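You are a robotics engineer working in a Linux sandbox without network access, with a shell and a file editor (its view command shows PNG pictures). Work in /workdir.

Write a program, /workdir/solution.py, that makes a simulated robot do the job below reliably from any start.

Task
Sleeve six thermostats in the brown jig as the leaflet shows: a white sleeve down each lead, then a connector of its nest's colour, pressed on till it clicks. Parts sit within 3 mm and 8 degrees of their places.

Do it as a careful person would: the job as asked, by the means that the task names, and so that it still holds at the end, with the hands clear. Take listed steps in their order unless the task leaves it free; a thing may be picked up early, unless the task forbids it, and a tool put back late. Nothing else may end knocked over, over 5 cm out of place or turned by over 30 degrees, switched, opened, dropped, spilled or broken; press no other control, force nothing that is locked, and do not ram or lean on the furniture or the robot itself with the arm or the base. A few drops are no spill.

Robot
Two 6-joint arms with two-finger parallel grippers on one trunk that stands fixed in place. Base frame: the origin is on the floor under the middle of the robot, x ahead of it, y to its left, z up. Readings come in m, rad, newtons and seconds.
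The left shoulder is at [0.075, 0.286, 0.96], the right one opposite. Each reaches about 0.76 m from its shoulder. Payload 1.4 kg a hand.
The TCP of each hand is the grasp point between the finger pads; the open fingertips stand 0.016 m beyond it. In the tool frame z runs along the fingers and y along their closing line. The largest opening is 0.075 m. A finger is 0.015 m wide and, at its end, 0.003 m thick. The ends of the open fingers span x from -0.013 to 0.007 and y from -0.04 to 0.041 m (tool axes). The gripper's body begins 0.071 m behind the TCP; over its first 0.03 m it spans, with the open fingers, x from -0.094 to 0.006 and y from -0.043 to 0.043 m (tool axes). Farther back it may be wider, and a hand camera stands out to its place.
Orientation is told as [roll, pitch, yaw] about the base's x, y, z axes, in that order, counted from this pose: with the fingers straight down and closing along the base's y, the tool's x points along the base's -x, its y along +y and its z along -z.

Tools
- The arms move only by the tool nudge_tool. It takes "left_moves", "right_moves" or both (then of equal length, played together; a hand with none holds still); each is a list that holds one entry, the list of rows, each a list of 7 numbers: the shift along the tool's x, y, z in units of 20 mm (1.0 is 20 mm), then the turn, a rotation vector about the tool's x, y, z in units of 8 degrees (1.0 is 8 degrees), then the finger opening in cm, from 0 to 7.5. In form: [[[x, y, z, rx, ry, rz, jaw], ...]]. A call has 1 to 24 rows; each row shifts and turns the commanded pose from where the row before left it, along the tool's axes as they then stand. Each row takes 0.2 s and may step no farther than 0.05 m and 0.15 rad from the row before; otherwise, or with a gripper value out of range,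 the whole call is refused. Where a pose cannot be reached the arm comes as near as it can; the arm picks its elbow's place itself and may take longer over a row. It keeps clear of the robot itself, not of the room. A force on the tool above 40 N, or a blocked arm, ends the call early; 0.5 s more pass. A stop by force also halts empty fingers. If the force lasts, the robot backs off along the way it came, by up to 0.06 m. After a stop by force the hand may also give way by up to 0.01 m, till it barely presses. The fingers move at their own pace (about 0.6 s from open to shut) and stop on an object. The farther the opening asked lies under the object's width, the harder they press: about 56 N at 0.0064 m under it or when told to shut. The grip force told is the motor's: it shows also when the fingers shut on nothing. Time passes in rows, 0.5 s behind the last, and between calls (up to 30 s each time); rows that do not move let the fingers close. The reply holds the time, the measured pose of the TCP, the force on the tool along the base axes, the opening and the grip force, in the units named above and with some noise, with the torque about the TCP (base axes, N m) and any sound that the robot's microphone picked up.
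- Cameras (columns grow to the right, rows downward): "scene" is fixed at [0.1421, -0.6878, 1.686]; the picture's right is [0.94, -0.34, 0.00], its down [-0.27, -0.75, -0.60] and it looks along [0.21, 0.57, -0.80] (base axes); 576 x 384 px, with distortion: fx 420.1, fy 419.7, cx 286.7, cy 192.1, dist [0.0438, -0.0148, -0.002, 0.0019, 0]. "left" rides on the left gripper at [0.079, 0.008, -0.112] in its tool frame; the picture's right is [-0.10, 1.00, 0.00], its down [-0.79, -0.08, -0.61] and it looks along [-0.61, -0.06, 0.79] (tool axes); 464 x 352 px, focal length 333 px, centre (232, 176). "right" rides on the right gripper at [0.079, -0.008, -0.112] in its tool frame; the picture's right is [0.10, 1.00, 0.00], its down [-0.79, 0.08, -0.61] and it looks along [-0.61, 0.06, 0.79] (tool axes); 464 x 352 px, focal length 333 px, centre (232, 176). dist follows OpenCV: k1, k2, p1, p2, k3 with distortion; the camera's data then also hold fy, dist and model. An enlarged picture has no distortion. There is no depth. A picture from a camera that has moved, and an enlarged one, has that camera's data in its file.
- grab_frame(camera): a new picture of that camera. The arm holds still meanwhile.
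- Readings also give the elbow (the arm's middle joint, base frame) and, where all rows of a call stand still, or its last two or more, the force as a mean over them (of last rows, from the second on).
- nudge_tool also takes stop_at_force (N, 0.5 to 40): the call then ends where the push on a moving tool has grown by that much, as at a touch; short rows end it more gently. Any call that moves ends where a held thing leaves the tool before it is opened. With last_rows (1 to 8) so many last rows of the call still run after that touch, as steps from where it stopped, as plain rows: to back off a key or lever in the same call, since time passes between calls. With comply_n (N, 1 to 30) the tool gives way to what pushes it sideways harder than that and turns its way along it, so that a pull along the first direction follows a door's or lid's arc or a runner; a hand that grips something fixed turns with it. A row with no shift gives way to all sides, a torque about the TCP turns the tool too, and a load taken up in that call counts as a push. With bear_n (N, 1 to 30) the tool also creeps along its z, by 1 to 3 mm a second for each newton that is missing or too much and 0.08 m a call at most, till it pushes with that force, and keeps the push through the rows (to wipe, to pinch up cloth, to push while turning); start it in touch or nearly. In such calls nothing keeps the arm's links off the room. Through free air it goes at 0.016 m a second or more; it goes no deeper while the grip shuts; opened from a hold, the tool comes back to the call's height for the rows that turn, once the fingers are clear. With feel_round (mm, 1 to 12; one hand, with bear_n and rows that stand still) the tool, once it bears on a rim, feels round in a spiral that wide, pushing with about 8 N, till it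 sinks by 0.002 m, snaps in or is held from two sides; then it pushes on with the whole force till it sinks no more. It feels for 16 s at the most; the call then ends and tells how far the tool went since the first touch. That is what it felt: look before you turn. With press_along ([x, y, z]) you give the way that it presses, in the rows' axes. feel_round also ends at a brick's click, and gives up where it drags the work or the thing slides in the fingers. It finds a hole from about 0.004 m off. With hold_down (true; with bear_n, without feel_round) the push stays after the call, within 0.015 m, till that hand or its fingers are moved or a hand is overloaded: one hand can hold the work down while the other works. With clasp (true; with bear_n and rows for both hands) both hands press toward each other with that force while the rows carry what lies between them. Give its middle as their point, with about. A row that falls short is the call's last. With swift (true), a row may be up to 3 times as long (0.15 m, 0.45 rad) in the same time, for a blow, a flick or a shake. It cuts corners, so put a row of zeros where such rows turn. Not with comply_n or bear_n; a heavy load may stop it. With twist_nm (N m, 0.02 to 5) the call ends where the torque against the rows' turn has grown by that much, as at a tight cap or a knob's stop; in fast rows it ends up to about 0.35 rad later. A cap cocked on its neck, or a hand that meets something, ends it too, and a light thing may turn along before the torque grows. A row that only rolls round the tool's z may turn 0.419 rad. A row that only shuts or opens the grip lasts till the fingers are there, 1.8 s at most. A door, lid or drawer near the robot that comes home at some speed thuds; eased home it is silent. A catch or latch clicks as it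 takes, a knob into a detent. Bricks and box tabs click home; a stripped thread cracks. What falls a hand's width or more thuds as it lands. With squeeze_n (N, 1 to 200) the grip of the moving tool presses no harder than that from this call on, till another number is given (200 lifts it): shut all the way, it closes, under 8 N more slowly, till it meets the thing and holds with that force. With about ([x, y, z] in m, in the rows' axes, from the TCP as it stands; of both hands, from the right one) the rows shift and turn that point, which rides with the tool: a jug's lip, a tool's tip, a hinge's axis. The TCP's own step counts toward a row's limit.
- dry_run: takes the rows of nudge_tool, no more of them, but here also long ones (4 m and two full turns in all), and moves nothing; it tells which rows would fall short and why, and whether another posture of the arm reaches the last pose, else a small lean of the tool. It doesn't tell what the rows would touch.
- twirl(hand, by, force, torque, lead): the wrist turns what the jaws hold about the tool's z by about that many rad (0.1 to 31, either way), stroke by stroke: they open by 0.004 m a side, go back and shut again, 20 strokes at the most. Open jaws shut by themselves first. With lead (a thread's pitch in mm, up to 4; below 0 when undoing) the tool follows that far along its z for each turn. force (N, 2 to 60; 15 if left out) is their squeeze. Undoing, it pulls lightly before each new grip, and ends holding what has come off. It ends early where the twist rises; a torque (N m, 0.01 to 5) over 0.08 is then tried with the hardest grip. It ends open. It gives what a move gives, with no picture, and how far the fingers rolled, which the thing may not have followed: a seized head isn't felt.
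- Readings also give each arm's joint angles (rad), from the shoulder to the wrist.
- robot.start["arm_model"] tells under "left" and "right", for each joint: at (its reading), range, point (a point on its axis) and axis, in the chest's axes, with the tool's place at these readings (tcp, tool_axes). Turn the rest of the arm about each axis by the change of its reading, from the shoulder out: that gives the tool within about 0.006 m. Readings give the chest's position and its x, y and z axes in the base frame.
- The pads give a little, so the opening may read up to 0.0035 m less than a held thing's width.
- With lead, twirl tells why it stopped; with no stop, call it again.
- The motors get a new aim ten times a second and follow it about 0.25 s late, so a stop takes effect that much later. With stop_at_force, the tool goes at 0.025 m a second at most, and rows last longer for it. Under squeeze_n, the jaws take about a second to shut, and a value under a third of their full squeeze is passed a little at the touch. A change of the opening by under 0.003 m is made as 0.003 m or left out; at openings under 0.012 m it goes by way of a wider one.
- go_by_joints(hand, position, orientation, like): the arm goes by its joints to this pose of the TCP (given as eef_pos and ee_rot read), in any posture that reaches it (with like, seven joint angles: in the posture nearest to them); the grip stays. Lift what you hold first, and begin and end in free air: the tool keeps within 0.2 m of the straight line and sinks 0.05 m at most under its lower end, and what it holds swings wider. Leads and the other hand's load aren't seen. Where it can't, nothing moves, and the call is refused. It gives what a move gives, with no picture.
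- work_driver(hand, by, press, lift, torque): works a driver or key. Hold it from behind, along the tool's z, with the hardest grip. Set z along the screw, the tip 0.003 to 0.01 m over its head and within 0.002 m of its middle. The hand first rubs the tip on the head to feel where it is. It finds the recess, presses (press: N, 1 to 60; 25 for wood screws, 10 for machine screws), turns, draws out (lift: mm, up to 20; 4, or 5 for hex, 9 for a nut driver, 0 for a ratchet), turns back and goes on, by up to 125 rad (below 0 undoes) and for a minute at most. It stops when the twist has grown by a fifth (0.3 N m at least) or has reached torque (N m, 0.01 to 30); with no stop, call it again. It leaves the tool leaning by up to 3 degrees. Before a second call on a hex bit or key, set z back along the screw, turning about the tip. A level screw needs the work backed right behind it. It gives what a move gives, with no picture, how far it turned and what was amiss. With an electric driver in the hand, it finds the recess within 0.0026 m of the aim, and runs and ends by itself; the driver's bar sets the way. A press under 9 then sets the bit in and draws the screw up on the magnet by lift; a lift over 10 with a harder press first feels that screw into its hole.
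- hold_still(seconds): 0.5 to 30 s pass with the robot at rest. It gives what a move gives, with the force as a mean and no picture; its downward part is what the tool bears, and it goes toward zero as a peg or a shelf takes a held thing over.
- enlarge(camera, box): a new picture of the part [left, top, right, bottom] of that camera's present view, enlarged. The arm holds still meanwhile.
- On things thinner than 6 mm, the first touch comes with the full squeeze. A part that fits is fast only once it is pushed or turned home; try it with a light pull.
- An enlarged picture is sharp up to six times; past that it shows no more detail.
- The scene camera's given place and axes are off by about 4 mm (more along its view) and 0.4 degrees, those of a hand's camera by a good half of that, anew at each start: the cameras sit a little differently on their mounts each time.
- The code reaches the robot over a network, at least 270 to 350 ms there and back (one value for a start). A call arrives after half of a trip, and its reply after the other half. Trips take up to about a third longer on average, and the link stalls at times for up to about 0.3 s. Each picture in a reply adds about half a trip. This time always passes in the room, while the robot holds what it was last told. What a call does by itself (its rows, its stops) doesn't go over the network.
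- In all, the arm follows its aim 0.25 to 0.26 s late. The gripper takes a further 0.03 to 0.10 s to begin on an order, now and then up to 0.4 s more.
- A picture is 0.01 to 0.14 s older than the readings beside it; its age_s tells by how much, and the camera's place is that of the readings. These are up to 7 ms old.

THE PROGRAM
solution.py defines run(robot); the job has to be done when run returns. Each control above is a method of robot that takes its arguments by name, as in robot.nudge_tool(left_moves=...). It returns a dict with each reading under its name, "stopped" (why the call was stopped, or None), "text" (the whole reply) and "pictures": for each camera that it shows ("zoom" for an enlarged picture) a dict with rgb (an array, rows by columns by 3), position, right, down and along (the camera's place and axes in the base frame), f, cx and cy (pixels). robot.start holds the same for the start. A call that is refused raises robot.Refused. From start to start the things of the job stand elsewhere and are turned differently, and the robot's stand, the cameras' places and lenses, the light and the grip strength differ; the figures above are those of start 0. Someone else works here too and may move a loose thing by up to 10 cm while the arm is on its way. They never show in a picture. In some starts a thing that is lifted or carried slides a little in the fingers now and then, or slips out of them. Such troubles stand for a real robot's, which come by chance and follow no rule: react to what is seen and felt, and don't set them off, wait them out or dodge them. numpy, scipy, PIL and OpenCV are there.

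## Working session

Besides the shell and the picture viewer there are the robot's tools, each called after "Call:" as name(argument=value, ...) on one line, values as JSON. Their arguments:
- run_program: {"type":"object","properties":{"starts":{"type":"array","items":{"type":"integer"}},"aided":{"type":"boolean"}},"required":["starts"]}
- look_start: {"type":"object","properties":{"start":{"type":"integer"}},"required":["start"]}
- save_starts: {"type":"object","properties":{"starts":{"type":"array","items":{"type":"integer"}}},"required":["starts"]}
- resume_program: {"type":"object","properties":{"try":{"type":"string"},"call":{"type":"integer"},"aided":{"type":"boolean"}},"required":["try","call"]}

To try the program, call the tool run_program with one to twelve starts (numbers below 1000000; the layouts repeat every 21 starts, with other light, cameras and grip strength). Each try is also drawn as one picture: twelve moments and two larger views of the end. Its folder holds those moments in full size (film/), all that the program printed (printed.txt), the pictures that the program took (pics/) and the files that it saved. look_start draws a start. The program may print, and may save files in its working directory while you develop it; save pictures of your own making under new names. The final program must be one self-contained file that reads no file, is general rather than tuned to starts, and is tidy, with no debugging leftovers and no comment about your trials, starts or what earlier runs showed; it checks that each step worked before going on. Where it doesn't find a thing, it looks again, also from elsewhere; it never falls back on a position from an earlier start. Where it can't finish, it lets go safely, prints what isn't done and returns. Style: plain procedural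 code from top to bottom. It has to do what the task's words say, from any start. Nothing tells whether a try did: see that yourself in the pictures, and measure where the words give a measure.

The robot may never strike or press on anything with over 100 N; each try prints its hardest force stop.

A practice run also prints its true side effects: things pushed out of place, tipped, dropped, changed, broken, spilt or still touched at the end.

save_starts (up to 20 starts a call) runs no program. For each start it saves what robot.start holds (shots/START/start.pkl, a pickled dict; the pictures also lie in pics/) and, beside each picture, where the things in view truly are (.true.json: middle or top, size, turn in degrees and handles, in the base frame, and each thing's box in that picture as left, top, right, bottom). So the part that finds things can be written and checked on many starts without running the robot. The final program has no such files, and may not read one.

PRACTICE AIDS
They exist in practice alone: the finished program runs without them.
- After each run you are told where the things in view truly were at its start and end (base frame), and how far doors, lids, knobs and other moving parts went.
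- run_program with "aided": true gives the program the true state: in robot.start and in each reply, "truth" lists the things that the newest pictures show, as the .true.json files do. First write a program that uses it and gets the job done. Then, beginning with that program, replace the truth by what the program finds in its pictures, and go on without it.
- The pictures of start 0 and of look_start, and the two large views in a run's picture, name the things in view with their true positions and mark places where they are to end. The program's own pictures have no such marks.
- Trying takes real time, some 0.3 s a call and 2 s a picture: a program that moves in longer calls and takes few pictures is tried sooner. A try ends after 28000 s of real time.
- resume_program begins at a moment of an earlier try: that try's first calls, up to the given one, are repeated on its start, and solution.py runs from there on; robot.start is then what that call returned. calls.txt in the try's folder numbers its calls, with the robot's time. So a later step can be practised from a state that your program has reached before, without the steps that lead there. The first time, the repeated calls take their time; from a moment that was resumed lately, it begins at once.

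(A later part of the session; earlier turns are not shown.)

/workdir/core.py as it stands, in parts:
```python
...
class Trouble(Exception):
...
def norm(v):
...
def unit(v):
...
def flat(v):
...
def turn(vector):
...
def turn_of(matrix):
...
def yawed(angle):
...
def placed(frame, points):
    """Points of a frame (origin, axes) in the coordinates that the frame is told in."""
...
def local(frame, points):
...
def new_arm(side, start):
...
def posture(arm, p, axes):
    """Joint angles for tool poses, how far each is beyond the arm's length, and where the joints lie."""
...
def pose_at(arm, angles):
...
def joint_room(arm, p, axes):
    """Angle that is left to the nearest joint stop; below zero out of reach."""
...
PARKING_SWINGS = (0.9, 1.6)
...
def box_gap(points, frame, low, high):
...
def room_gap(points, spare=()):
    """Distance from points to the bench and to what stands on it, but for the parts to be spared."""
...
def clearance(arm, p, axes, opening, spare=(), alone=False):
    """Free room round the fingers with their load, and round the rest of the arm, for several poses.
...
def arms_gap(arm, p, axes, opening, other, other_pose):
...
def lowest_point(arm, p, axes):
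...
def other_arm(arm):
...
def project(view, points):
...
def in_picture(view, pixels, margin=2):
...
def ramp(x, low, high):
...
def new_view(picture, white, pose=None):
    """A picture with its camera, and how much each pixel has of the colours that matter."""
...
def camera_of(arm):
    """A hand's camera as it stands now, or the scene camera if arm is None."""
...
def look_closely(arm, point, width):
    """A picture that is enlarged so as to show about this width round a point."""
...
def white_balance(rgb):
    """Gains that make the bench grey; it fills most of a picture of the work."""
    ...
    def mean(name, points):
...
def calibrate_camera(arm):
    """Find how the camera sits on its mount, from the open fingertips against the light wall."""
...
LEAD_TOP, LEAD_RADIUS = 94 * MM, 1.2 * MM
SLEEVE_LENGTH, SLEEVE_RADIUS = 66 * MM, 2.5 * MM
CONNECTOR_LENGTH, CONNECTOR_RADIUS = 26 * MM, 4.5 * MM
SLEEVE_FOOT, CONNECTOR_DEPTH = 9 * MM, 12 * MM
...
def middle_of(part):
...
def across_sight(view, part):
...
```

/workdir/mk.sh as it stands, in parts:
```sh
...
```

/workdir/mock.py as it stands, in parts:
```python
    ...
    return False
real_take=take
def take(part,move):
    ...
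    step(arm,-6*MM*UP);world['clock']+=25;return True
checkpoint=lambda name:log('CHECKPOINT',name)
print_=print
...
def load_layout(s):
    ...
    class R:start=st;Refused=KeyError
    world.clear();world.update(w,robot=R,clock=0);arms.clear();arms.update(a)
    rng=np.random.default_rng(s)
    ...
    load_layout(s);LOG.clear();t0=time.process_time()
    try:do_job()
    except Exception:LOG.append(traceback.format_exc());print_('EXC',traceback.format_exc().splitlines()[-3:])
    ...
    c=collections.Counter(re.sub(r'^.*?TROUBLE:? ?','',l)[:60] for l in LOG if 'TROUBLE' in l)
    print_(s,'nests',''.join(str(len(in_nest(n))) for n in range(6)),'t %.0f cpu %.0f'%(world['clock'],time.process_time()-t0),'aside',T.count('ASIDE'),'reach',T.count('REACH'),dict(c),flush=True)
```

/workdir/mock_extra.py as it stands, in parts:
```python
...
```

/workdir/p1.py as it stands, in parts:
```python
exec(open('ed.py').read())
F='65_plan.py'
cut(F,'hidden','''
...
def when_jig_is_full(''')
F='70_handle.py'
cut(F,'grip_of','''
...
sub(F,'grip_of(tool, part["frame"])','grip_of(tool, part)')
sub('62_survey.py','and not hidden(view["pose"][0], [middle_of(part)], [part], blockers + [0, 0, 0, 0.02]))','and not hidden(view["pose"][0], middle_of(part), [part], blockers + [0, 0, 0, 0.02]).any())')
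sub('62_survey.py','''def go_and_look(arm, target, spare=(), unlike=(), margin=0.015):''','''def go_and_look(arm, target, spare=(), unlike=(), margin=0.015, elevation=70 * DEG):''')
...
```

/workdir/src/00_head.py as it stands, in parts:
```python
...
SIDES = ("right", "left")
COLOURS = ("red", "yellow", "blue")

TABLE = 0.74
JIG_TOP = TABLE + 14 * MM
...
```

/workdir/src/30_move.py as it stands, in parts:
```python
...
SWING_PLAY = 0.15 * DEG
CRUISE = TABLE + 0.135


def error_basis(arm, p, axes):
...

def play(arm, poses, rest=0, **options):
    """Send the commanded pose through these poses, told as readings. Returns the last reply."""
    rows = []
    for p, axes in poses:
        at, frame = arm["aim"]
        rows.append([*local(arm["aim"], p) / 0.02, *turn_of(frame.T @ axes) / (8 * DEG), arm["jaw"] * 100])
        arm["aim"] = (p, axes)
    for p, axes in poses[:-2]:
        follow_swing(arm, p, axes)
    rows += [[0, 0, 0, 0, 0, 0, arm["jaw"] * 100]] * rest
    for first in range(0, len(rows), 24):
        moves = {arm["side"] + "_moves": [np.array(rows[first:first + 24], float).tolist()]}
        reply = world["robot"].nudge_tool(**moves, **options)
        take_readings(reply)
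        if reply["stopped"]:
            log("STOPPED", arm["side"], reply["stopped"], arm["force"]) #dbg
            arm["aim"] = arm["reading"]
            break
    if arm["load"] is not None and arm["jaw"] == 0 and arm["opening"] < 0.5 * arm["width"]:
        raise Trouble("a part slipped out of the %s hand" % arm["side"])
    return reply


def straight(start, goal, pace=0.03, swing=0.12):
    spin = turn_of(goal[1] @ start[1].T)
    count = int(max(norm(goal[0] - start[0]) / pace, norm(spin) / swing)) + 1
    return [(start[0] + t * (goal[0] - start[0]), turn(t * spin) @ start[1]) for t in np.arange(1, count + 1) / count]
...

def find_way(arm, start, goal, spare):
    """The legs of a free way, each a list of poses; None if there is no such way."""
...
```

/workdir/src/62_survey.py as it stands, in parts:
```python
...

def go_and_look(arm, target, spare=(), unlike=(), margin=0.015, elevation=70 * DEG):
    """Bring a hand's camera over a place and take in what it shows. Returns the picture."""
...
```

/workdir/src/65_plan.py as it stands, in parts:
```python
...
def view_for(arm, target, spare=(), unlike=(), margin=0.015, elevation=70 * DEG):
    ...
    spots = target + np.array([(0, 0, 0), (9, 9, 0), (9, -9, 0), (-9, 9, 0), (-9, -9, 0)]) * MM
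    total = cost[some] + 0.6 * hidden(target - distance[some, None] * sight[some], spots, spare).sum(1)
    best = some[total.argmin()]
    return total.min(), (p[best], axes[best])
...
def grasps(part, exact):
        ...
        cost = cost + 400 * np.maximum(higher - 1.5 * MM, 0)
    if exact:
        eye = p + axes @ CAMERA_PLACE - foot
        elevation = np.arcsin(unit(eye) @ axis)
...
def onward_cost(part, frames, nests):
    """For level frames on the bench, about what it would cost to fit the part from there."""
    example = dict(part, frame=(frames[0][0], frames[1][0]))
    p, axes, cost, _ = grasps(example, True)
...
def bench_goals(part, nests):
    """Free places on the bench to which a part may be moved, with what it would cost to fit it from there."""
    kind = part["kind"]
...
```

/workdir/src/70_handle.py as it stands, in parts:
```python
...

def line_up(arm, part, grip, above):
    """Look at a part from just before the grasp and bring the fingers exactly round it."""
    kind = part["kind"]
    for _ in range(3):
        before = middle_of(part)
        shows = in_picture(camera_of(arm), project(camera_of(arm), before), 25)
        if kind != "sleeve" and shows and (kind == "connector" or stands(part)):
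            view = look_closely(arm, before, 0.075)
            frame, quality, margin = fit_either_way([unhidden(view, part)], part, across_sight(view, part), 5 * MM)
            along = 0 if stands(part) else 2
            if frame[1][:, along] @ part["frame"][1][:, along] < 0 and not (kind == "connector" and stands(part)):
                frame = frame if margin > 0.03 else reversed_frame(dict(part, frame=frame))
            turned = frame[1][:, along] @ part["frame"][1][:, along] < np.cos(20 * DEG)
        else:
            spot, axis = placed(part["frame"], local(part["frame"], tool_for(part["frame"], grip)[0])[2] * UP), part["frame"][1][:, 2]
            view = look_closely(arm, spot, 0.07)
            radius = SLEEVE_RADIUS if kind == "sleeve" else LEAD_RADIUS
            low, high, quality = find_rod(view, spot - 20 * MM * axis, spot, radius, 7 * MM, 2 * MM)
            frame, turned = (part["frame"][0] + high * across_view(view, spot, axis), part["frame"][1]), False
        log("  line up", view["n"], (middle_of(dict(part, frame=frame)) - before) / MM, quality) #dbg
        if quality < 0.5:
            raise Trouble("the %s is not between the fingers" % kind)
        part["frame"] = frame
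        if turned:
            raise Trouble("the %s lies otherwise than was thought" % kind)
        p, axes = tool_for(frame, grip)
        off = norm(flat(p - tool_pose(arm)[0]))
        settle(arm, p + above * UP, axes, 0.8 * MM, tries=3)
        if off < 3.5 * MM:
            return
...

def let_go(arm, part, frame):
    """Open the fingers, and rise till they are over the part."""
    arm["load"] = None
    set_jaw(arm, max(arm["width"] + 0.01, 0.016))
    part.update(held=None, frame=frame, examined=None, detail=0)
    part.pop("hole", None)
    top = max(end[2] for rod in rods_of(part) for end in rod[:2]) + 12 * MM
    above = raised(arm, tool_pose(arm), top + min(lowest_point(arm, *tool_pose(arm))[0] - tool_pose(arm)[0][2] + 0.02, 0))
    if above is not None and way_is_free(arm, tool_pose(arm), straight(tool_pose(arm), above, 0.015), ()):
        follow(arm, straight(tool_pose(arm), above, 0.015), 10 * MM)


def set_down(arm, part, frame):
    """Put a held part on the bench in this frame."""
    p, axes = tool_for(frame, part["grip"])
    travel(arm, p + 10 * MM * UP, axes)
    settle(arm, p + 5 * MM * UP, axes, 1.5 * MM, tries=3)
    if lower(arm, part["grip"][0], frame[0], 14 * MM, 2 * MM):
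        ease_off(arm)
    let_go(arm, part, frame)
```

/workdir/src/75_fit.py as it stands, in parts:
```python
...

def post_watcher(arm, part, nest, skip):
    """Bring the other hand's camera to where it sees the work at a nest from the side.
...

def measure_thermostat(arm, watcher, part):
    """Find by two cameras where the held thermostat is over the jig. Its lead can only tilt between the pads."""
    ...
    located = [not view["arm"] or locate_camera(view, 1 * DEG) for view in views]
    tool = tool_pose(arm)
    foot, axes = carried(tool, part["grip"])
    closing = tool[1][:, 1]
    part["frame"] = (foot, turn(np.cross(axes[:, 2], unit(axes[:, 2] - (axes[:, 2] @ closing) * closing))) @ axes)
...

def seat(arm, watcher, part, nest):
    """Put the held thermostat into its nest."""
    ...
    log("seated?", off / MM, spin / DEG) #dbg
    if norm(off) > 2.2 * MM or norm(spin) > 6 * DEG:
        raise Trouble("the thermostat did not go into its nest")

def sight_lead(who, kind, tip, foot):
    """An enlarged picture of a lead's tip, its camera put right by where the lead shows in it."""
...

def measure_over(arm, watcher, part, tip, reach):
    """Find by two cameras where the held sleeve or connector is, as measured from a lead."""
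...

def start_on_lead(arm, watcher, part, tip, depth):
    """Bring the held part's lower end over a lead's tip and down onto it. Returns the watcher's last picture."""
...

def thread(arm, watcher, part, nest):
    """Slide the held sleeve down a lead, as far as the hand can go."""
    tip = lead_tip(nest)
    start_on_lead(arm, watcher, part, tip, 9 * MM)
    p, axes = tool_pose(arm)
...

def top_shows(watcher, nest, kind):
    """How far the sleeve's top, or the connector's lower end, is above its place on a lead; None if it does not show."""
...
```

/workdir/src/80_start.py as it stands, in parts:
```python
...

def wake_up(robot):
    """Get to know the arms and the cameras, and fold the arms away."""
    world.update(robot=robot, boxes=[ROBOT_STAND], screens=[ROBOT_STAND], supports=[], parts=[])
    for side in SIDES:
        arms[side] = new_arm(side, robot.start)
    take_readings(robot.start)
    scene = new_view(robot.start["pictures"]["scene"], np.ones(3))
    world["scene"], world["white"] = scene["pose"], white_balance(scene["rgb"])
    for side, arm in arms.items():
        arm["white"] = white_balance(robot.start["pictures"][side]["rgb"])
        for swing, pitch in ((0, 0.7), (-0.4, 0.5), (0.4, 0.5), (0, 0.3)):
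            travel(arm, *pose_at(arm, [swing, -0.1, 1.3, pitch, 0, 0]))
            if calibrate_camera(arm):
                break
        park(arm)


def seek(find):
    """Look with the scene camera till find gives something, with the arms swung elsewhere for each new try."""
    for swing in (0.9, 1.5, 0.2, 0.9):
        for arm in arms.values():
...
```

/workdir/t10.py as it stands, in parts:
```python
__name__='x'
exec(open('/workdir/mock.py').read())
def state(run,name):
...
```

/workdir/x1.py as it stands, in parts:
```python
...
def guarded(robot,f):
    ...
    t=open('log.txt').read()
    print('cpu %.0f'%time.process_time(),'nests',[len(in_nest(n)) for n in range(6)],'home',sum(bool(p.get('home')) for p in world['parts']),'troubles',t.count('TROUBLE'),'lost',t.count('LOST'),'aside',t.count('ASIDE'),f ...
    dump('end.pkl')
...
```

View /workdir/pics/a.png

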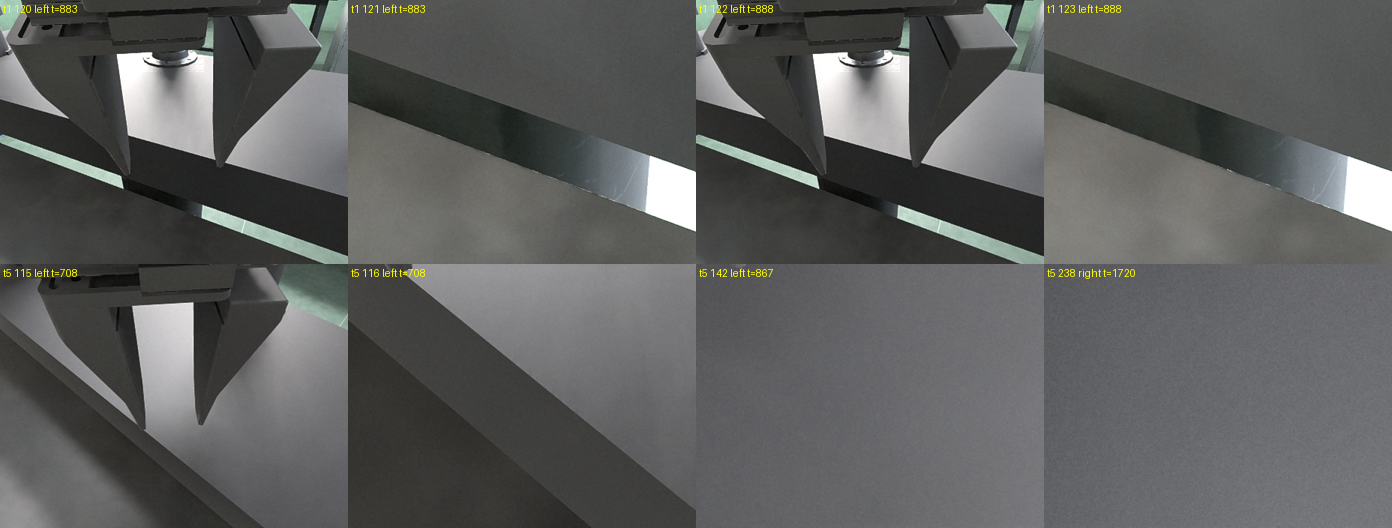

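```bash
cd /workdir && cat > p2.py <<'E'
exec(open('ed.py').read())
F='30_move.py'
cut(F,'play','''
def play(arm, poses, rest=0, **options):
    """Send the commanded pose through these poses, told as readings. Returns the last reply."""
    rows = []
    for p, axes in poses:
        rows.append([*local(arm["aim"], p) / 0.02, *turn_of(arm["aim"][1].T @ axes) / (8 * DEG), arm["jaw"] * 100])
        arm["aim"] = (p, axes)
    for p, axes in poses[:-2]:
        follow_swing(arm, p, axes)
    rows += [[0, 0, 0, 0, 0, 0, arm["jaw"] * 100]] * rest
    for first in range(0, len(rows), 24):
        moves = {arm["side"] + "_moves": [np.array(rows[first:first + 24], float).tolist()]}
        try:
            reply = world["robot"].nudge_tool(**moves, **options)
        except world["robot"].Refused as refusal:
            arm["aim"] = arm["reading"]
            raise Trouble("a move was refused: %s" % refusal) from None
        take_readings(reply)
        if reply["stopped"]:
            log("STOPPED", arm["side"], reply["stopped"], arm["force"]) #dbg
            arm["aim"] = arm["reading"]
            break
    if arm["load"] is not None and arm["opening"] < arm["width"] - PAD_GIVE:
        raise Trouble("a part slipped out of the %s hand" % arm["side"])
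    return reply
''')
sub(F,'CRUISE = TABLE + 0.135\n','CRUISE = TABLE + 0.135\nPAD_GIVE = 3.5 * MM\n')
cut(F,'raised','''
def way_up(arm, pose, height):
    """Poses from this one on till all of the hand is above the height: straight up, then drawn in and leant if the joints
    need that. None if the hand cannot get so high."""
    p, axes = pose
    out, room = unit(flat(p - arm["base"])), joint_room(arm, p, axes) - 0.001
    choices = [(pull, lean) for pull in np.arange(0, 0.21, 0.02) for lean in np.arange(-30, 41, 10) * DEG]
    choices.sort(key=lambda c: c[0] + 0.1 * abs(c[1]))
    turned = turn(np.array([lean * np.cross(out, UP) for _, lean in choices])) @ axes
    points = np.array([p - pull * out for pull, _ in choices])
    points[:, 2] += np.maximum(height - lowest_point(arm, points, turned), 0)
    good = np.flatnonzero(joint_room(arm, points, turned) > min(0.06, room))
    if not len(good):
        return None
    upright = straight(pose, (flat(p) + points[good[0], 2] * UP, axes), 0.02)
    poses = [pose] + upright[:np.cumprod(joint_room(arm, *stacked(upright)) > min(0.06, room)).sum()]
    return poses + straight(poses[-1], (points[good[0]], turned[good[0]]), 0.02)
''')
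cut(F,'way_is_free','''
def way_is_free(arm, poses, tight):
    """The way must keep its distance, less of it if tight; it may be about as close to things as its two ends are."""
    p, axes = stacked(poses)
    p, axes = np.vstack([p, (p[1:] + p[:-1]) / 2]), np.vstack([axes, axes[1:]])
    ends = [0, len(poses) - 1]
    room = joint_room(arm, p, axes)
    if room.min() < min(0.02, room[ends].min() - (0.03 if tight else 0.001)):
        return False
    wanted, slack = ((1 * MM, 3 * MM), 4 * MM) if tight else ((6 * MM, 10 * MM), 1 * MM)
    return all(gaps.min() > min(least, gaps[ends].min() - slack) for gaps, least in zip(clearance(arm, p, axes, arm["jaw"]), wanted))
''')
cut(F,'find_way','''
def find_way(arm, goal, tight=False):
    """The legs of a free way, each a list of poses; None if there is no such way."""
    start = tool_pose(arm)
    if norm(goal[0] - start[0]) < 0.07 and norm(turn_of(goal[1] @ start[1].T)) < 0.5:
        if way_is_free(arm, [start] + straight(start, goal, 0.01), False):
            return [straight(start, goal)]
    swings = [posture(arm, *pose)[0][0] for pose in (start, goal)]
    tucked = [[], [pose_at(arm, [np.mean(swings), 0.1, 1.5, 1.0, 0, 0])],
              [pose_at(arm, [swing, -0.4, 1.8, 1.0, 0, 0]) for swing in swings]]
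    for between in tucked:
        for height in (CRUISE, CRUISE + 0.04, CRUISE + 0.1):
            up, down = way_up(arm, start, height), way_up(arm, goal, height)
            if up is None or down is None:
                continue
            stops = [up[-1]] + between + [down[-1]]
            middle = sum((by_joints(arm, a, b) for a, b in zip(stops, stops[1:])), [])
            if lowest_point(arm, *stacked(middle)).min() > CRUISE - 0.012 and way_is_free(arm, up + middle + down[::-1], tight):
                return [up[1:] + middle] + [down[-2::-1]] * int(norm(down[-1][0] - goal[0]) > 5 * MM)
    return None
''')
cut(F,'travel','''
def travel(arm, p, axes):
    """Take the hand to a pose through free air, over the top of the things on the bench."""
    other = other_arm(arm)
    may_yield = not arm["parking"] and other["load"] is None
    for swing in [None] + [swing for swing in PARKING_SWINGS if may_yield and swing > other["parked"]]:
        if swing:
            park(other, swing)
        last_try = not may_yield or other["parked"] >= PARKING_SWINGS[-1]
        if arms_gap(arm, p, axes, arm["jaw"], other, tool_pose(other))[0] > (0.012 if last_try else 0.025):
            legs = find_way(arm, (p, axes)) or (last_try or other["parked"]) and find_way(arm, (p, axes), True)
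            if legs:
                arm["parked"] = 0
                for leg in legs:
                    follow(arm, leg, 4 * MM if len(legs) > 1 else 10 * MM)
                return
    raise Trouble("no free way for the %s arm" % arm["side"])
''')
F='65_plan.py'
sub(F,'''    total = cost[some] + 0.6 * hidden(target - distance[some, None] * sight[some], spots, spare).sum(1)
''','''    eyes = target - distance[some, None] * sight[some]
    total = cost[some] + 0.6 * hidden(eyes, spots, spare).sum(1) + 0.6 * in_line(eyes, target, spare)
''')
sub(F,'''    if exact:
        eye =''','''    cost = cost + sum(1.5 * ramp(np.sum(axes * tried, (1, 2)), 2.7, 3) for tried in part.get("tried", []))
    if exact:
        eye =''')
sub(F,'example = dict(part, frame=(frames[0][0], frames[1][0]))','example = dict(part, frame=(frames[0][0], frames[1][0]), tried=[])')
sub(F,'''    kind = part["kind"]
    xs = np.r_''','''    kind = part["kind"]
    if "hole" in part:
        yaws = yawed(np.arange(0, 360, 15) * DEG)
        return np.array([part["origin"][0] + 3 * MM * UP] * len(yaws)), yaws, np.zeros(len(yaws))
    xs = np.r_''')
sub(F,'''    """Free places on the bench to which a part may be moved, with what it would cost to fit it from there."""''','''    """Free places to which a part may be moved, with what it would cost to fit it from there. A sleeve goes back into its hole."""''')
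F='70_handle.py'
cut(F,'line_up','''
def line_up(arm, part, grip, above):
    """Look at a part from just before the grasp and bring the fingers exactly round it."""
    kind, along = part["kind"], 0 if stands(part) else 2
    for _ in range(3):
        before, quality = part["frame"], 0
        if (kind == "connector" or kind == "thermostat" and stands(part)) and in_own_view(arm, middle_of(part)):
            view = look_closely(arm, middle_of(part), 0.075)
            frame, quality, margin = fit_either_way([unhidden(view, part)], part, across_sight(view, part), 5 * MM)
            if frame[1][:, along] @ before[1][:, along] < 0 and margin < 0.03 or frame[1][2, 2] < -0.7:
                frame = reversed_frame(dict(part, frame=frame))
        if quality < 0.55 and kind != "connector":
            spot, axis = placed(before, local(before, tool_for(before, grip)[0])[2] * UP), before[1][:, 2]
            view = look_closely(arm, spot, 0.07)
            radius = SLEEVE_RADIUS if kind == "sleeve" else LEAD_RADIUS
            _, aside, quality = find_rod(view, spot - 20 * MM * axis, spot, radius, 7 * MM, 2 * MM)
            frame = (before[0] + aside * across_view(view, spot, axis), before[1])
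        log("  line up", world.get("shots"), (frame[0] - before[0]) / MM if quality else "", quality) #dbg
        if quality < 0.5:
            raise Trouble("the %s is not between the fingers" % kind)
        part["frame"] = frame
        if frame[1][:, along] @ before[1][:, along] < np.cos(20 * DEG):
            raise Trouble("the %s lies otherwise than was thought" % kind)
        p, axes = tool_for(frame, grip)
        off = norm(flat(p - tool_pose(arm)[0]))
        settle(arm, p + above * UP, axes, 0.8 * MM, tries=3)
        if off < 3.5 * MM:
            return
''')
sub(F,'def line_up(','''def in_own_view(arm, point):
    return in_picture(camera_of(arm), project(camera_of(arm), point), 25)


def line_up(''')
cut(F,'take','''
def grasp(part, move):
    """Close a hand on a part as planned."""
    arm, grip, (p, axes) = move["arm"], move["grip"], move["pose"]
    part.update(frame=carried((p, axes), grip), tried=part.get("tried", []) + [axes], examined=None)
    arm["jaw"] = move["opening"]
    to_floor = p[2] - support_under(middle_of(part)) - tip_depth(axes, move["opening"])
    travel(arm, p + (0 if stands(part) else 14 * MM) * UP, axes)
    line_up(arm, part, grip, 0 if stands(part) else 5 * MM)
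    if not stands(part):
        p, axes = tool_for(part["frame"], grip)
        if lower(arm, np.zeros(3), p, tool_pose(arm)[0][2] - p[2] + (5 * MM if to_floor < 2 * MM else 0)):
            # What the fingertips have touched tells how far along the line of sight the part truly is.
            sight = unit(middle_of(part) - camera_of(arm)["pose"][0])
            higher = tool_pose(arm)[0][2] + 0.5 * MM - p[2] + to_floor
            shift = flat(sight) * higher * sight[2] / (0.25 + sight[2] ** 2) + higher * UP
            log("  touch", shift / MM) #dbg
            if higher > 6 * MM:
                raise Trouble("the fingers came down on top of the %s" % part["kind"])
            part["frame"] = (part["frame"][0] + shift, part["frame"][1])
            ease_off(arm)
            settle(arm, p + shift + 0.3 * MM * UP, axes, 1 * MM, tries=2)
    set_jaw(arm, 0)
    log("shut", part["kind"], arm["opening"] / MM) #dbg
    if not move["width"] - PAD_GIVE < arm["opening"] < move["width"] + 1.5 * MM:
        set_jaw(arm, move["opening"])
        raise Trouble("the fingers did not close on the %s" % part["kind"])
    arm["width"], part["origin"] = move["width"], part["frame"]
    note_grip(arm, part, tool_pose(arm))


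def lift(arm, part):
    """Lift a grasped part a little, and see that it has come along and how it sits in the fingers."""
    step(arm, 0.025 * UP, pace=0.004, rest=1)
    lifted = dict(part, frame=carried(tool_pose(arm), part["grip"]))
    if part["kind"] != "sleeve" and in_own_view(arm, middle_of(lifted)):
        view = unhidden(look_closely(arm, middle_of(lifted), 0.09), part)
        frame, quality = fit_part([view], lifted, across_sight(view, lifted))
        log("  held", view["n"], (frame[0] - lifted["frame"][0]) / MM, quality) #dbg
        if quality > 0.6:
            part["frame"] = frame
            note_grip(arm, part, tool_pose(arm))
        elif part["kind"] == "thermostat" and fit_part([view], part, across_sight(view, part), 5 * MM)[1] > 0.65:
            step(arm, -0.022 * UP, pace=0.004, rest=1)
            let_go(arm, part, part["frame"])
            raise Trouble("the thermostat did not come along")
''')
cut(F,'let_go','''
def let_go(arm, part, frame):
    """Open the fingers as wide as the things round them allow, and rise."""
    part.update(held=None, frame=frame, examined=None, detail=0)
    arm["load"] = None
    p, axes = tool_pose(arm)
    rising = (p + np.outer((3, 15, 35, 60), MM * UP), np.array([axes] * 4))
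    set_jaw(arm, max(arm["width"] + np.array([8, 14, 22, 32]) * MM,
                     key=lambda opening: np.minimum(clearance(arm, *rising, opening)[0], 0.012).min() - 0.02 * opening))
    up = way_up(arm, tool_pose(arm), CRUISE)
    if up and way_is_free(arm, up, True):
        follow(arm, up[1:], 10 * MM)
''')
cut(F,'set_down','''
def set_down(arm, part, frame):
    """Put a held part on the bench, or a sleeve into its hole, in this frame."""
    p, axes = tool_for(frame, part["grip"])
    over = 5 * MM + HOLE_DEPTH * ("hole" in part)
    travel(arm, p + (over + 5 * MM) * UP, axes)
    settle(arm, p + over * UP, axes, 1.2 * MM, tries=3)
    for _ in range(3):
        bears = lower(arm, part["grip"][0], frame[0], over + 9 * MM, 2 * MM)
        if "hole" not in part or placed(tool_pose(arm), part["grip"][0])[2] < HOLDER_TOP - 6 * MM:
            break
        wiggle(arm, frame[0], 4 * MM, 0)
    if bears:
        ease_off(arm)
    let_go(arm, part, frame)
''')
F='75_fit.py'
cut(F,'post_watcher','''
def post_watcher(part, nest, unlike):
    """Bring the free hand's camera to where it sees the work at a nest from the side, or else make way for the scene camera.

    Returns the watch: the arm whose camera it is (None for the scene camera) and its line of sight. None if no camera can see.
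    """
    arm = arms[part["held"]]
    watcher, spot = other_arm(arm), work_spots(part["kind"], nest)[0]
    watcher["jaw"] = WATCHING_JAW
    for number, (_, pose) in zip(range(65), watch_poses(part, nest, tool_pose(arm), unlike)):
        if np.sqrt(number) % 1 == 0 and find_way(watcher, pose):
            travel(watcher, *pose)
            return dict(arm=watcher, sight=unit(spot - camera_of(watcher)["pose"][0]))
    park(watcher)
    blockers = np.vstack([balls_of(one, tool_pose(one)) for one in arms.values()])
    if np.isfinite(watching_cost(world["scene"][0], part, nest, tool_pose(arm), blockers)[0]):
        return dict(arm=None, sight=unit(spot - world["scene"][0]))
    return None
''')
cut(F,'measure_thermostat','''
def measure_thermostat(arm, watch, part):
    """Find where the held thermostat is over the jig. Its lead can only tilt between the pads."""
    tool = tool_pose(arm)
    foot, axes = carried(tool, part["grip"])
    closing = tool[1][:, 1]
    part["frame"] = (foot, turn(np.cross(axes[:, 2], unit(axes[:, 2] - (axes[:, 2] @ closing) * closing))) @ axes)
    views = [look_closely(who, middle_of(part), 0.125) for who in [arm] + ([watch["arm"]] if watch else [])]
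    views = [unhidden(view, part) for view in views if not view["arm"] or locate_camera(view, 1 * DEG)]
    tool = tool_pose(arm)
    ways = freedom(5 * MM * np.eye(3), [0.03 * closing, 0.2 * UP])
    frame, quality = fit_part(views, part, ways, 5 * MM) if len(views) > 1 else (None, 0)
    if quality < 0.55 and views and views[0]["arm"] is arm:
        frame, quality = fit_part(views[:1], part, across_sight(views[0], part), 5 * MM)
    log("  thermostat", [view["n"] for view in views], frame and (frame[0] - part["frame"][0]) / MM, frame and turn_of(frame[1] @ part["frame"][1].T) / DEG, quality) #dbg
    if quality < 0.55:
        raise Trouble("the thermostat in the hand could not be made out")
    part["frame"] = frame
    note_grip(arm, part, tool)
''')
sub(F,'''    tool = tool_pose(arm)
    ways = freedom(5 * MM * np.eye(3), [0.03''','''    tool = tool_pose(arm)
    part["frame"] = (placed(tool, part["grip"][0]), part["frame"][1])
    ways = freedom(5 * MM * np.eye(3), [0.03''')
sub(F,'def seat(arm, watcher, part, nest)','def seat(arm, watch, part, nest)')
sub(F,'measure_thermostat(arm, watcher, part)','measure_thermostat(arm, watch, part)',0)
sub(F,'if norm(off) > 2.2 * MM or norm(spin) > 6 * DEG:','if norm(flat(off)) > 2.5 * MM or off[2] > 3 * MM or norm(spin) > 6 * DEG:')
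cut(F,'sight_lead','''
def lead_correction(view, kind, tip, foot):
    """The shift that puts a picture's camera right, told by where a lead shows in it under a part's foot."""
    top = tip + (min(foot[2] - tip[2], 0) - 2 * MM) * UP
    sleeve_top = tip - (LEAD_TOP - SLEEVE_FOOT - SLEEVE_LENGTH) * UP
    bottom = top - 30 * MM * UP if kind == "sleeve" else sleeve_top + 1 * MM * UP
    _, aside, clear = find_rod(view, bottom, top, LEAD_RADIUS, 6 * MM, 0.03 * norm(top - bottom))
    if clear < 0.45:
        raise Trouble("the lead does not show")
    shift, below, plain = -aside * across_view(view, tip), 0, 0
    tip_shows = foot[2] - tip[2] > 1 * MM + CONNECTOR_RADIUS * np.tan(np.arcsin(unit(view["pose"][0] - tip)[2])) * (kind == "connector")
    if tip_shows or kind == "connector":
        end, radius = (tip - 0.8 * MM * UP, LEAD_RADIUS) if tip_shows else (sleeve_top, SLEEVE_RADIUS)
        _, below, plain = find_end(shifted(view, shift), (end, turn([np.pi, 0, 0])), radius, 8 * MM, (0.9 * MM, 6 * MM))
    log("    lead", view["n"], aside / MM, clear, "end", tip_shows, below / MM, plain) #dbg
    return shift + (plain > 0.45) * below * UP


def shifted(view, shift):
    return dict(view, pose=(view["pose"][0] + shift, view["pose"][1]))
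''')
cut(F,'measure_over','''
def measure_over(arm, watch, part, tip, reach):
    """Find by two cameras where the held sleeve or connector is, as measured from a lead. Returns by how much it was off."""
    frame, kind = carried(tool_pose(arm), part["grip"]), part["kind"]
    axis = frame[1][:, 2]
    radius, length = (SLEEVE_RADIUS, 22 * MM) if kind == "sleeve" else (CONNECTOR_RADIUS, 7 * MM)
    views = [look_closely(who, (tip + frame[0]) / 2 - 5 * MM * UP, 0.1) for who in (arm, watch["arm"])]
    if "shift" not in watch:
        watch["shift"] = lead_correction(views[1], kind, tip, frame[0])
    ways, misses, leans = [], [], []
    for view in (shifted(views[0], lead_correction(views[0], kind, tip, frame[0])), shifted(views[1], watch["shift"])):
        side = across_view(view, tip)
        beside, above, quality = find_end(view, frame, radius, min(length, 8 * MM), (reach, 1.3 * reach))
        foot, lean = frame[0] + beside * side + above * axis, 0
        if kind == "sleeve" or view["arm"] is not arm:
            low, high, clear = find_rod(view, foot + 0.5 * MM * axis, foot + length * axis, radius, 2 * MM, 0.25 * length)
            if clear > 0.5:
                beside, lean = beside + low, (high - low) / length
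        log("  over", view["n"], "part", beside / MM, above / MM, lean / DEG, quality) #dbg
        if quality < 0.45:
            raise Trouble("the end of the %s does not show" % kind)
        upward = np.cross(unit(tip - view["pose"][0]), side)
        ways += [side, 0.1 * upward]
        misses += [beside, 0.1 * above * (upward @ axis)]
        leans += [lean * (1 if kind == "sleeve" else ramp(abs(lean), 0.5 * DEG, 4 * DEG)), 0]
    shift = np.linalg.lstsq(ways, misses, rcond=None)[0]
    spin = np.cross(axis, np.linalg.lstsq(ways, leans, rcond=None)[0])
    part["frame"] = (frame[0] + shift, turn(spin) @ frame[1])
    note_grip(arm, part, tool_pose(arm))
    log("  foot", (part["frame"][0] - tip) / MM, part["frame"][1][:2, 2] / DEG) #dbg
    return norm(flat(shift))
''')
cut(F,'start_on_lead','''
def start_on_lead(arm, watch, part, tip, depth):
    """Bring the held part's lower end over a lead's tip and down onto it."""
    if watch is None:
        raise Trouble("no second camera can see the lead")
    over = tip + 4 * MM * UP
    for number in range(5):
        surprise = measure_over(arm, watch, part, tip, (4 if number else 9) * MM)
        settle(arm, *upright_over(arm, part, over), 0.6 * MM, about=over, tries=4)
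        if number and surprise < 1.3 * MM:
            break
    else:
        raise Trouble("the cameras do not agree on where the %s is" % part["kind"])
    lower(arm, part["grip"][0], tip, placed(tool_pose(arm), part["grip"][0])[2] - tip[2] + depth)
    try:
        measure_over(arm, watch, part, tip, 5 * MM)
    except Trouble:
        part["frame"] = carried(tool_pose(arm), part["grip"])
    off = part["frame"][0] - tip
    log("on lead?", off / MM) #dbg
    if norm(flat(off)) > dict(sleeve=2.5, connector=4)[part["kind"]] * MM or off[2] > dict(sleeve=-3.5, connector=-1)[part["kind"]] * MM:
        raise Trouble("the %s did not go onto the lead" % part["kind"])
''')
sub(F,'def thread(arm, watcher, part, nest)','def thread(arm, watch, part, nest)')
sub(F,'start_on_lead(arm, watcher, part, tip, 9 * MM)','start_on_lead(arm, watch, part, tip, 9 * MM)')
cut(F,'press','''
def press(arm, watch, part, nest):
    """Press the held connector down its lead till it clicks, keeping it straight as the arm gives. Tells whether it is home."""
    tip = lead_tip(nest)
    foot, push, sunk, resting, clicked = part["frame"][0], 3.0, 0.0, 0, False
    hidden_before, strayed = give_under_push(arm, foot, HIDDEN_GIVE) * push, np.zeros(3)
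    while push < 36 and resting < 2 and norm(flat(foot - tip)) < 7 * MM:
        frame = carried(tool_pose(arm), part["grip"])
        more = 4 if arm["force"][2] < 20 else 3
        hidden_now = give_under_push(arm, frame[0], HIDDEN_GIVE) * push - hidden_before
        axis = turn(-hidden_now[3:]) @ frame[1][:, 2]
        ahead = give_under_push(arm, frame[0], MOTOR_GIVE + HIDDEN_GIVE) * more
        if norm(arm["aim"][0] + ahead[:3] - arm["reading"][0]) > 0.088:
            break
        reply = step(arm, ahead[:3] + 0.7 * flat(tip - frame[0] + hidden_now[:3] - strayed) - sunk * UP,
                     ahead[3:] + 0.7 * np.cross(axis, UP), frame[0], pace=0.004, rest=2)
        clicked = clicked or "snap" in reply["text"] or "click" in reply["text"]
        if reply["stopped"]:
            break
        push += more
        guess = placed(tool_pose(arm), part["grip"][0]) - give_under_push(arm, foot, HIDDEN_GIVE)[:3] * push + hidden_before[:3]
        guess, height, quality = flat(guess + strayed) + (foot[2] - 2 * MM) * UP, foot[2], 0
        if watch:
            view = shifted(look_closely(watch["arm"], tip - 5 * MM * UP, 0.1), watch["shift"])
            beside, above, quality = find_end(view, (guess, np.eye(3)), CONNECTOR_RADIUS, 6 * MM, (3.5 * MM, 6 * MM))
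            if quality > 0.45:
                strayed += beside * across_view(view, tip)
                guess, height = guess + beside * across_view(view, tip), guess[2] + above
        sunk, foot = max(foot[2] - height, 0), flat(guess) + height * UP
        resting += clicked or foot[2] < tip[2] - CONNECTOR_DEPTH + 1 * MM
        log("  press", world.get("shots"), push, (foot - tip) / MM, strayed / MM, quality, arm["force"], norm(arm["aim"][0] - arm["reading"][0]) / MM) #dbg
        if clicked and foot[2] < tip[2] - CONNECTOR_DEPTH + 1.5 * MM:
            break
    unloaded = upright_over(arm, part, tip + (foot[2] - tip[2] - 1 * MM) * UP)
    play(arm, straight(arm["aim"], reading_for(arm, *unloaded), 0.008, 0.04), 1)
    settle(arm, *upright_over(arm, part, flat(tip) + placed(tool_pose(arm), part["grip"][0])[2] * UP), 1.2 * MM, tries=3)
    return clicked
''')
cut(F,'top_shows','')
cut(F,'fit','''
def fit(part, nests, costs):
    """Fit a held part at one of these nests and let it go."""
    arm, kind, failures = arms[part["held"]], part["kind"], []
    while len(failures) < 4:
        move = plan_fitting(part, nests, costs, failures)
        if move is None:
            break
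        nest, watch = move["nest"], None
        log("FIT", kind, nest, move["cost"], pitch_of(move["pose"][1]) / DEG) #dbg
        try:
            travel(arm, *move["pose"])
            watch = post_watcher(part, nest, [failure["watch"]["sight"] for failure in failures if failure["watch"]])
            if kind == "thermostat":
                seat(arm, watch, part, nest)
            elif kind == "sleeve":
                thread(arm, watch, part, nest)
            else:
                start_on_lead(arm, watch, part, lead_tip(nest), 6 * MM)
        except Trouble as trouble:
            log("TROUBLE in fit:", trouble) #dbg
            failures.append(dict(move, watch=watch))
            world["doubted"] |= {nest}
            step(arm, max(move["pose"][0][2] - tool_pose(arm)[0][2], 0) * UP, pace=0.004, rest=1)
        else:
            world["doubted"] |= {nest}
            return finish_fit(arm, watch, part, nest)
    raise Trouble("the %s could not be fitted" % kind)


def finish_fit(arm, watch, part, nest):
    """Let go of a part that is in its nest or on its lead, a connector after pressing it home."""
    part.update(nest=nest, good=False)
    part.pop("hole", None)
    try:
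        if part["kind"] == "connector":
            part["clicked"] = press(arm, watch, part, nest)
    finally:
        let_go(arm, part, fitted_frame(part["kind"], nest))


def press_again(part):
    """Take hold of a connector that is on its lead but not home, and press it anew."""
    part["fails"] += 1
    move = choose_move(part, fitting_goals(part, [part["nest"]])[0], 0)
    if move is None:
        raise Trouble("the connector cannot be reached on its lead")
    log("PRESS AGAIN", part["nest"], move["arm"]["side"]) #dbg
    go_and_look(move["arm"], middle_of(part), in_nest(part["nest"]), elevation=40 * DEG)
    grasp(part, move)
    world["doubted"] |= {part["nest"]}
    finish_fit(move["arm"], None, part, part["nest"])


def as_it_should_be(view, part):
    """Whether a picture shows a fitted part in its place; None if it does not show it at all."""
    foot, axes = fitted_frame(part["kind"], part["nest"])
    if part["kind"] == "sleeve":
        sleeve, lead = (find_rod(view, foot + 8 * MM * UP, foot + 58 * MM * UP, radius, 3 * MM, 2 * MM)[2]
                        for radius in (SLEEVE_RADIUS, LEAD_RADIUS))
        log("  verify sleeve", view["n"], sleeve, lead) #dbg
        return sleeve > max(lead - 0.03, 0.5) or None
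    ways = ON_LEVEL if part["kind"] == "thermostat" else freedom([5 * MM * across_view(view, foot), 8 * MM * UP])
    frame, quality = fit_part([unhidden(view, part)], dict(part, frame=(foot, axes)), ways, 6 * MM)
    log("  verify", part["kind"], view["n"], (frame[0] - foot) / MM, turn_of(frame[1] @ axes.T)[2] / DEG, quality, part.get("clicked")) #dbg
    if quality < 0.5:
        return None
    if part["kind"] == "thermostat":
        return norm(frame[0] - foot) < 2.8 * MM and norm(turn_of(frame[1] @ axes.T)) < 7 * DEG
    part["frame"] = (foot + (frame[0] - foot)[2] * UP, axes)
    return norm(flat(frame[0] - foot)) < 4 * MM and frame[0][2] - foot[2] < (4 if part["clicked"] else 2.2) * MM


def verify(nest):
    """Look at the part that was fitted last at a nest, from more sides if it does not look right, and note what is amiss."""
    part = max(in_nest(nest), key=lambda one: KINDS.index(one["kind"]))
    target, elevation = middle_of(part), (60 if part["kind"] == "thermostat" else 35) * DEG
    sights, verdicts = [], []
    while len(sights) < 3 and not any(verdicts):
        arm = best_eye(target, in_nest(nest), sights, elevation)
        go_and_look(arm, target, in_nest(nest), sights, elevation=elevation)
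        view = look_closely(arm, target, 0.13)
        if part["kind"] == "thermostat":
            locate_camera(view, 1 * DEG)
        sights.append(unit(target - view["pose"][0]))
        verdicts.append(as_it_should_be(view, part))
    part["good"] = any(verdicts)
    log("VERIFIED" if part["good"] else "AMISS", part["kind"], nest, verdicts) #dbg
    if not part["good"] and part["kind"] == "thermostat":
        del part["nest"]
    elif all(verdict is None for verdict in verdicts):
        forget(part)
''')
sub('00_head.py','COLOURS = ("red", "yellow", "blue")\n','COLOURS = ("red", "yellow", "blue")\nKINDS = ("thermostat", "sleeve", "connector")\n')
sub('62_survey.py','def go_and_look(','''def best_eye(target, spare=(), unlike=(), elevation=70 * DEG):
    """The arm that gets a view of a place best."""
    return min(arms.values(), key=lambda arm: (view_for(arm, target, spare, unlike, elevation=elevation) or [99])[0]
               + 4 * norm(target - arm["base"]))


def go_and_look(''')
sub('80_start.py','supports=[], parts=[])','supports=[], parts=[], doubted=set())')
E
python3 p2.py && cat > src/90_job.py <<'E'


# ---------------------------------------------------------------- the job

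MOST_TRIES = 7


def open_nests(kind, colour=None):
    """The nests that are ready for a part of this kind, and for a connector, of this colour."""
    return [nest for nest in range(6) if len(in_nest(nest)) == KINDS.index(kind)
            and (kind != "connector" or colour in (None, world["colours"][nest]))]


def nests_for(part):
    """The nests that will need a part like this one; all if it is one too many."""
    return [nest for nest in range(6) if not in_nest(nest, part["kind"])
            and (part["kind"] != "connector" or world["colours"][nest] == part["colour"])] or list(range(6))


def candidates(kind):
    return [part for part in loose(kind) if open_nests(kind, part.get("colour")) and part.get("fails", 0) < MOST_TRIES]


def inspect(part, arm=None):
    """Look closely at a part with the hand that is given, or with the one that gets there best."""
    (examine_holder if "hole" in part else examine)(arm or best_eye(middle_of(part), [part]), part)


def plan_and_take(part, plan):
    """Take a part as plan(sides) chooses, after a fresh look with the hand that does it. Returns the move, or None."""
    fresh = not part.get("examined")
    if fresh:
        inspect(part)
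    move = plan(SIDES)
    if move and not (fresh and move["arm"]["side"] == part["examined"]):
        inspect(part, move["arm"])
        move = plan([move["arm"]["side"]])
    if move:
        log("TAKE", part["kind"], part.get("colour"), move["arm"]["side"], "cost", move["cost"], "pitch", pitch_of(move["pose"][1]) / DEG, "grip", local(part["frame"], move["pose"][0]) / MM, move["opening"] / MM) #dbg
        grasp(part, move)
        lift(move["arm"], part)
    return move


def put_away(part):
    """Put a held part on a free place from which it is easy to fit, or else back where it came from."""
    arm = arms[part["held"]]
    move = choose_move(part, bench_goals(part, nests_for(part)), 0.02)
    log("ASIDE", part["kind"], move and move["frame"][0] * 1000) #dbg
    set_down(arm, part, move["frame"] if move else part["origin"])
    if move and "hole" not in part:
        part.update(moves=part.get("moves", 0) + 1, tried=[])


def move_aside(part):
    """Move a part to a better place. Tells whether there was a way to."""
    if plan_and_take(part, lambda sides: choose_move(part, bench_goals(part, nests_for(part)), 0.02, False, sides)):
        put_away(part)
        return True
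    return False


def by_the_jig(part):
    return box_gap(middle_of(part), *world["supports"][0])


def in_the_way(part):
    """Whether a connector has to be moved before the thermostats stand in the jig."""
    if support_under(middle_of(part)) == JIG_TOP:
        return True
    if by_the_jig(part) > 0.14 or part.get("moves"):
        return False
    if not part.get("examined"):
        inspect(part)
    move = when_jig_is_full(choose_move, part, *fitting_goals(part, nests_for(part))[:2])
    return move is None or move["cost"] > 4


def clear_the_jig():
    """Move the connectors that lie on the jig or close by it. Returns what it costs to fill each nest before the rest are gone."""
    costs = np.zeros(6)
    for part in sorted(loose("connector"), key=by_the_jig):
        if any(part is other for other in world["parts"]) and not part.get("harmless"):
            part["hitches"] = part.get("hitches", 0) + 1
            if part["hitches"] <= MOST_TRIES:
                part["harmless"] = not in_the_way(part)
                if part["harmless"] or move_aside(part):
                    continue
                part["hitches"] -= 1
            distances = norm(flat(np.array([nest_frame(nest)[0] for nest in range(6)]) - middle_of(part)))
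            on_jig = support_under(middle_of(part)) == JIG_TOP
            costs += np.where(on_jig & (distances < 30 * MM), np.inf, 6 * ramp(-distances, -0.15, -0.05))
    return costs


def fit_next(kind):
    """Fit one more part of a kind, or bring one nearer to that. Tells whether there was one to work on."""
    costs = clear_the_jig() if kind == "thermostat" else np.zeros(6)
    if not candidates(kind) or np.isinf(costs[open_nests(kind)]).all():
        return False
    part = min(candidates(kind), key=lambda one: by_the_jig(one) + 0.3 * one.get("fails", 0) - one.get("moves", 0) * (kind == "thermostat"))
    part["fails"] = part.get("fails", 0) + 1
    nests = open_nests(kind, part.get("colour"))
    goals, rise, _ = fitting_goals(part, nests, costs)
    limit = np.inf if "hole" in part else 5 + 2 * part.get("moves", 0) + part["fails"] + costs[nests].min()

    def plan(sides):
        move = choose_move(part, goals, rise, True, sides) if part["kind"] == kind else None
        return move if move and move["cost"] < limit else None

    if plan_and_take(part, plan):
        fit(part, nests, costs)
    elif part["kind"] == kind and "hole" not in part and move_aside(part):
        part["fails"] -= 0.5
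    return True


def empty_the_hands():
    """After a mishap, put down what is held. A lead is too thin for the opening to tell whether it still is."""
    for part in [part for part in world["parts"] if part.get("held")]:
        arm = arms[part["held"]]
        if arm["opening"] > arm["width"] - PAD_GIVE:
            put_away(part)
        else:
            log("LOST", part["kind"], tool_pose(arm)[0] * 1000) #dbg
            let_go(arm, part, part["frame"])
            forget(part)


def search(kind):
    """Look for missing parts, first with the scene camera and then all over the bench with the hands' cameras."""
    log("SEARCH", kind) #dbg
    survey()
    for y in (0, -0.2, 0.2, -0.4, 0.38):
        for x in (-0.13, 0.12, 0.27):
            target = placed(world["jig"], (x, y, TABLE - JIG_TOP))
            if not candidates(kind) and room_gap((target + 0.02 * UP)[None], world["parts"])[0] > 0:
                attempt(go_and_look, best_eye(target), target)
    return bool(candidates(kind))


def attempt(function, *arguments):
    """Tells whether a step went through."""
    try:
        function(*arguments)
        return True
    except Trouble as trouble:
        log("TROUBLE:", trouble) #dbg
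        print("A step failed:", trouble)
        return False


def next_step(progress):
    """Do what is most pressing: clear up after a mishap, check what was just fitted, or fit more."""
    empty_the_hands()
    while world["doubted"]:
        nest = world["doubted"].pop()
        if in_nest(nest):
            verify(nest)
    slack = [part for nest in range(6) for part in in_nest(nest, "connector") if not part["good"] and part["fails"] < MOST_TRIES]
    kinds = [kind for kind in KINDS if open_nests(kind) and progress[kind] < 2]
    if kinds and kinds[0] != progress.get("stage"): progress["stage"] = kinds[0]; checkpoint(kinds[0]) #dbg
    if slack:
        press_again(slack[0])
    elif kinds:
        if not fit_next(kinds[0]):
            progress[kinds[0]] += 0.25 if search(kinds[0]) else 1
    elif not progress["checked"]:
        progress["checked"], world["doubted"] = True, set(range(6))
    else:
        progress["over"] = True


def do_job():
    progress = dict(dict.fromkeys(KINDS, 0), checked=False, over=False)
    for _ in range(120):
        if not progress["over"]:
            attempt(next_step, progress)


def stand_back():
    empty_the_hands()
    for arm in arms.values():
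        park(arm)


def report():
    lacking = ["nest %d: %s %s" % (nest + 1, kind, "not rightly fitted" if in_nest(nest, kind) else "missing")
               for nest in range(6) for kind in KINDS if not any(part["good"] for part in in_nest(nest, kind))]
    print("Not done: " + "; ".join(lacking) if lacking else "All six thermostats are sleeved and have their connectors.")


def run(robot):
    wake_up(robot)
    steps = [(calibrate_hand, arm) for arm in arms.values()] + [(find_bench,), (survey,)] + [(true_up, arm) for arm in arms.values()]
    if all(any(attempt(*one) for _ in range(3)) for one in steps):
        do_job()
    any(attempt(stand_back) for _ in range(4))
    report()
E
python3 - <<'E'
exec(open('/workdir/ed.py').read())
cut('80_start.py','wake_up','''
def wake_up(robot):
    """Get to know the arms and the cameras."""
    world.update(robot=robot, boxes=[ROBOT_STAND], screens=[ROBOT_STAND], supports=[], parts=[], doubted=set())
    for side in SIDES:
        arms[side] = new_arm(side, robot.start)
        arms[side]["white"] = white_balance(robot.start["pictures"][side]["rgb"])
    take_readings(robot.start)
    scene = new_view(robot.start["pictures"]["scene"], np.ones(3))
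    world["scene"], world["white"] = scene["pose"], white_balance(scene["rgb"])


def calibrate_hand(arm):
    """Raise the hand toward the wall to find how its camera sits, and fold the arm away."""
    for swing, pitch in ((0, 0.7), (-0.4, 0.5), (0.4, 0.5), (0, 0.3)):
        travel(arm, *pose_at(arm, [swing, -0.1, 1.3, pitch, 0, 0]))
        if calibrate_camera(arm):
            break
    park(arm)
''')
t=open('/workdir/mock.py').read()
a=t.index('real_take=take');b=t.index('checkpoint=lambda')
t=t[:a]+'''real_grasp=grasp
def grasp(part,move):
    real=globals()['set_jaw']
    def sj(arm,o,**k):
        arm['jaw']=o;arm['opening']=o or move['width']
    globals()['set_jaw']=sj
    try:real_grasp(part,move)
    finally:globals()['set_jaw']=real
def press(arm,watcher,part,nest,*a):
    step(arm,-6*MM*UP);world['clock']+=25;return True
'''+t[b:]
t=t.replace("world.update(w,robot=R,clock=0)","world.update(w,robot=R,clock=0,doubted=set())").replace("try:do_job()","try:do_job();stand_back();report()")
t=t.replace("'reach',T.count('REACH')","'reach',T.count('REACH'),'amiss',T.count('AMISS')")
open('/workdir/mock.py','w').write(t)
E
echo "new_fields={}" > mock_extra.py; sed -i "s/bool(p.get('home'))/bool(p.get('good'))/; s/'lost',t.count('LOST')/'lost',t.count('LOST'),'amiss',t.count('AMISS'),'clock %.0f'%world['clock']/; s/'home',sum/'good',sum/" x1.py; time ./mk.sh 0 1 5 6
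```

```text
0 nests 333333 t 1504 cpu 55 aside 4 reach 0 amiss 0 {}
1 nests 333333 t 1519 cpu 57 aside 4 reach 0 amiss 0 {}
5 nests 333333 t 1579 cpu 51 aside 5 reach 0 amiss 0 {}
6 nests 333333 t 1392 cpu 44 aside 3 reach 0 amiss 0 {}
real	1m49.885s
user	3m27.105s
sys	0m2.026s
```

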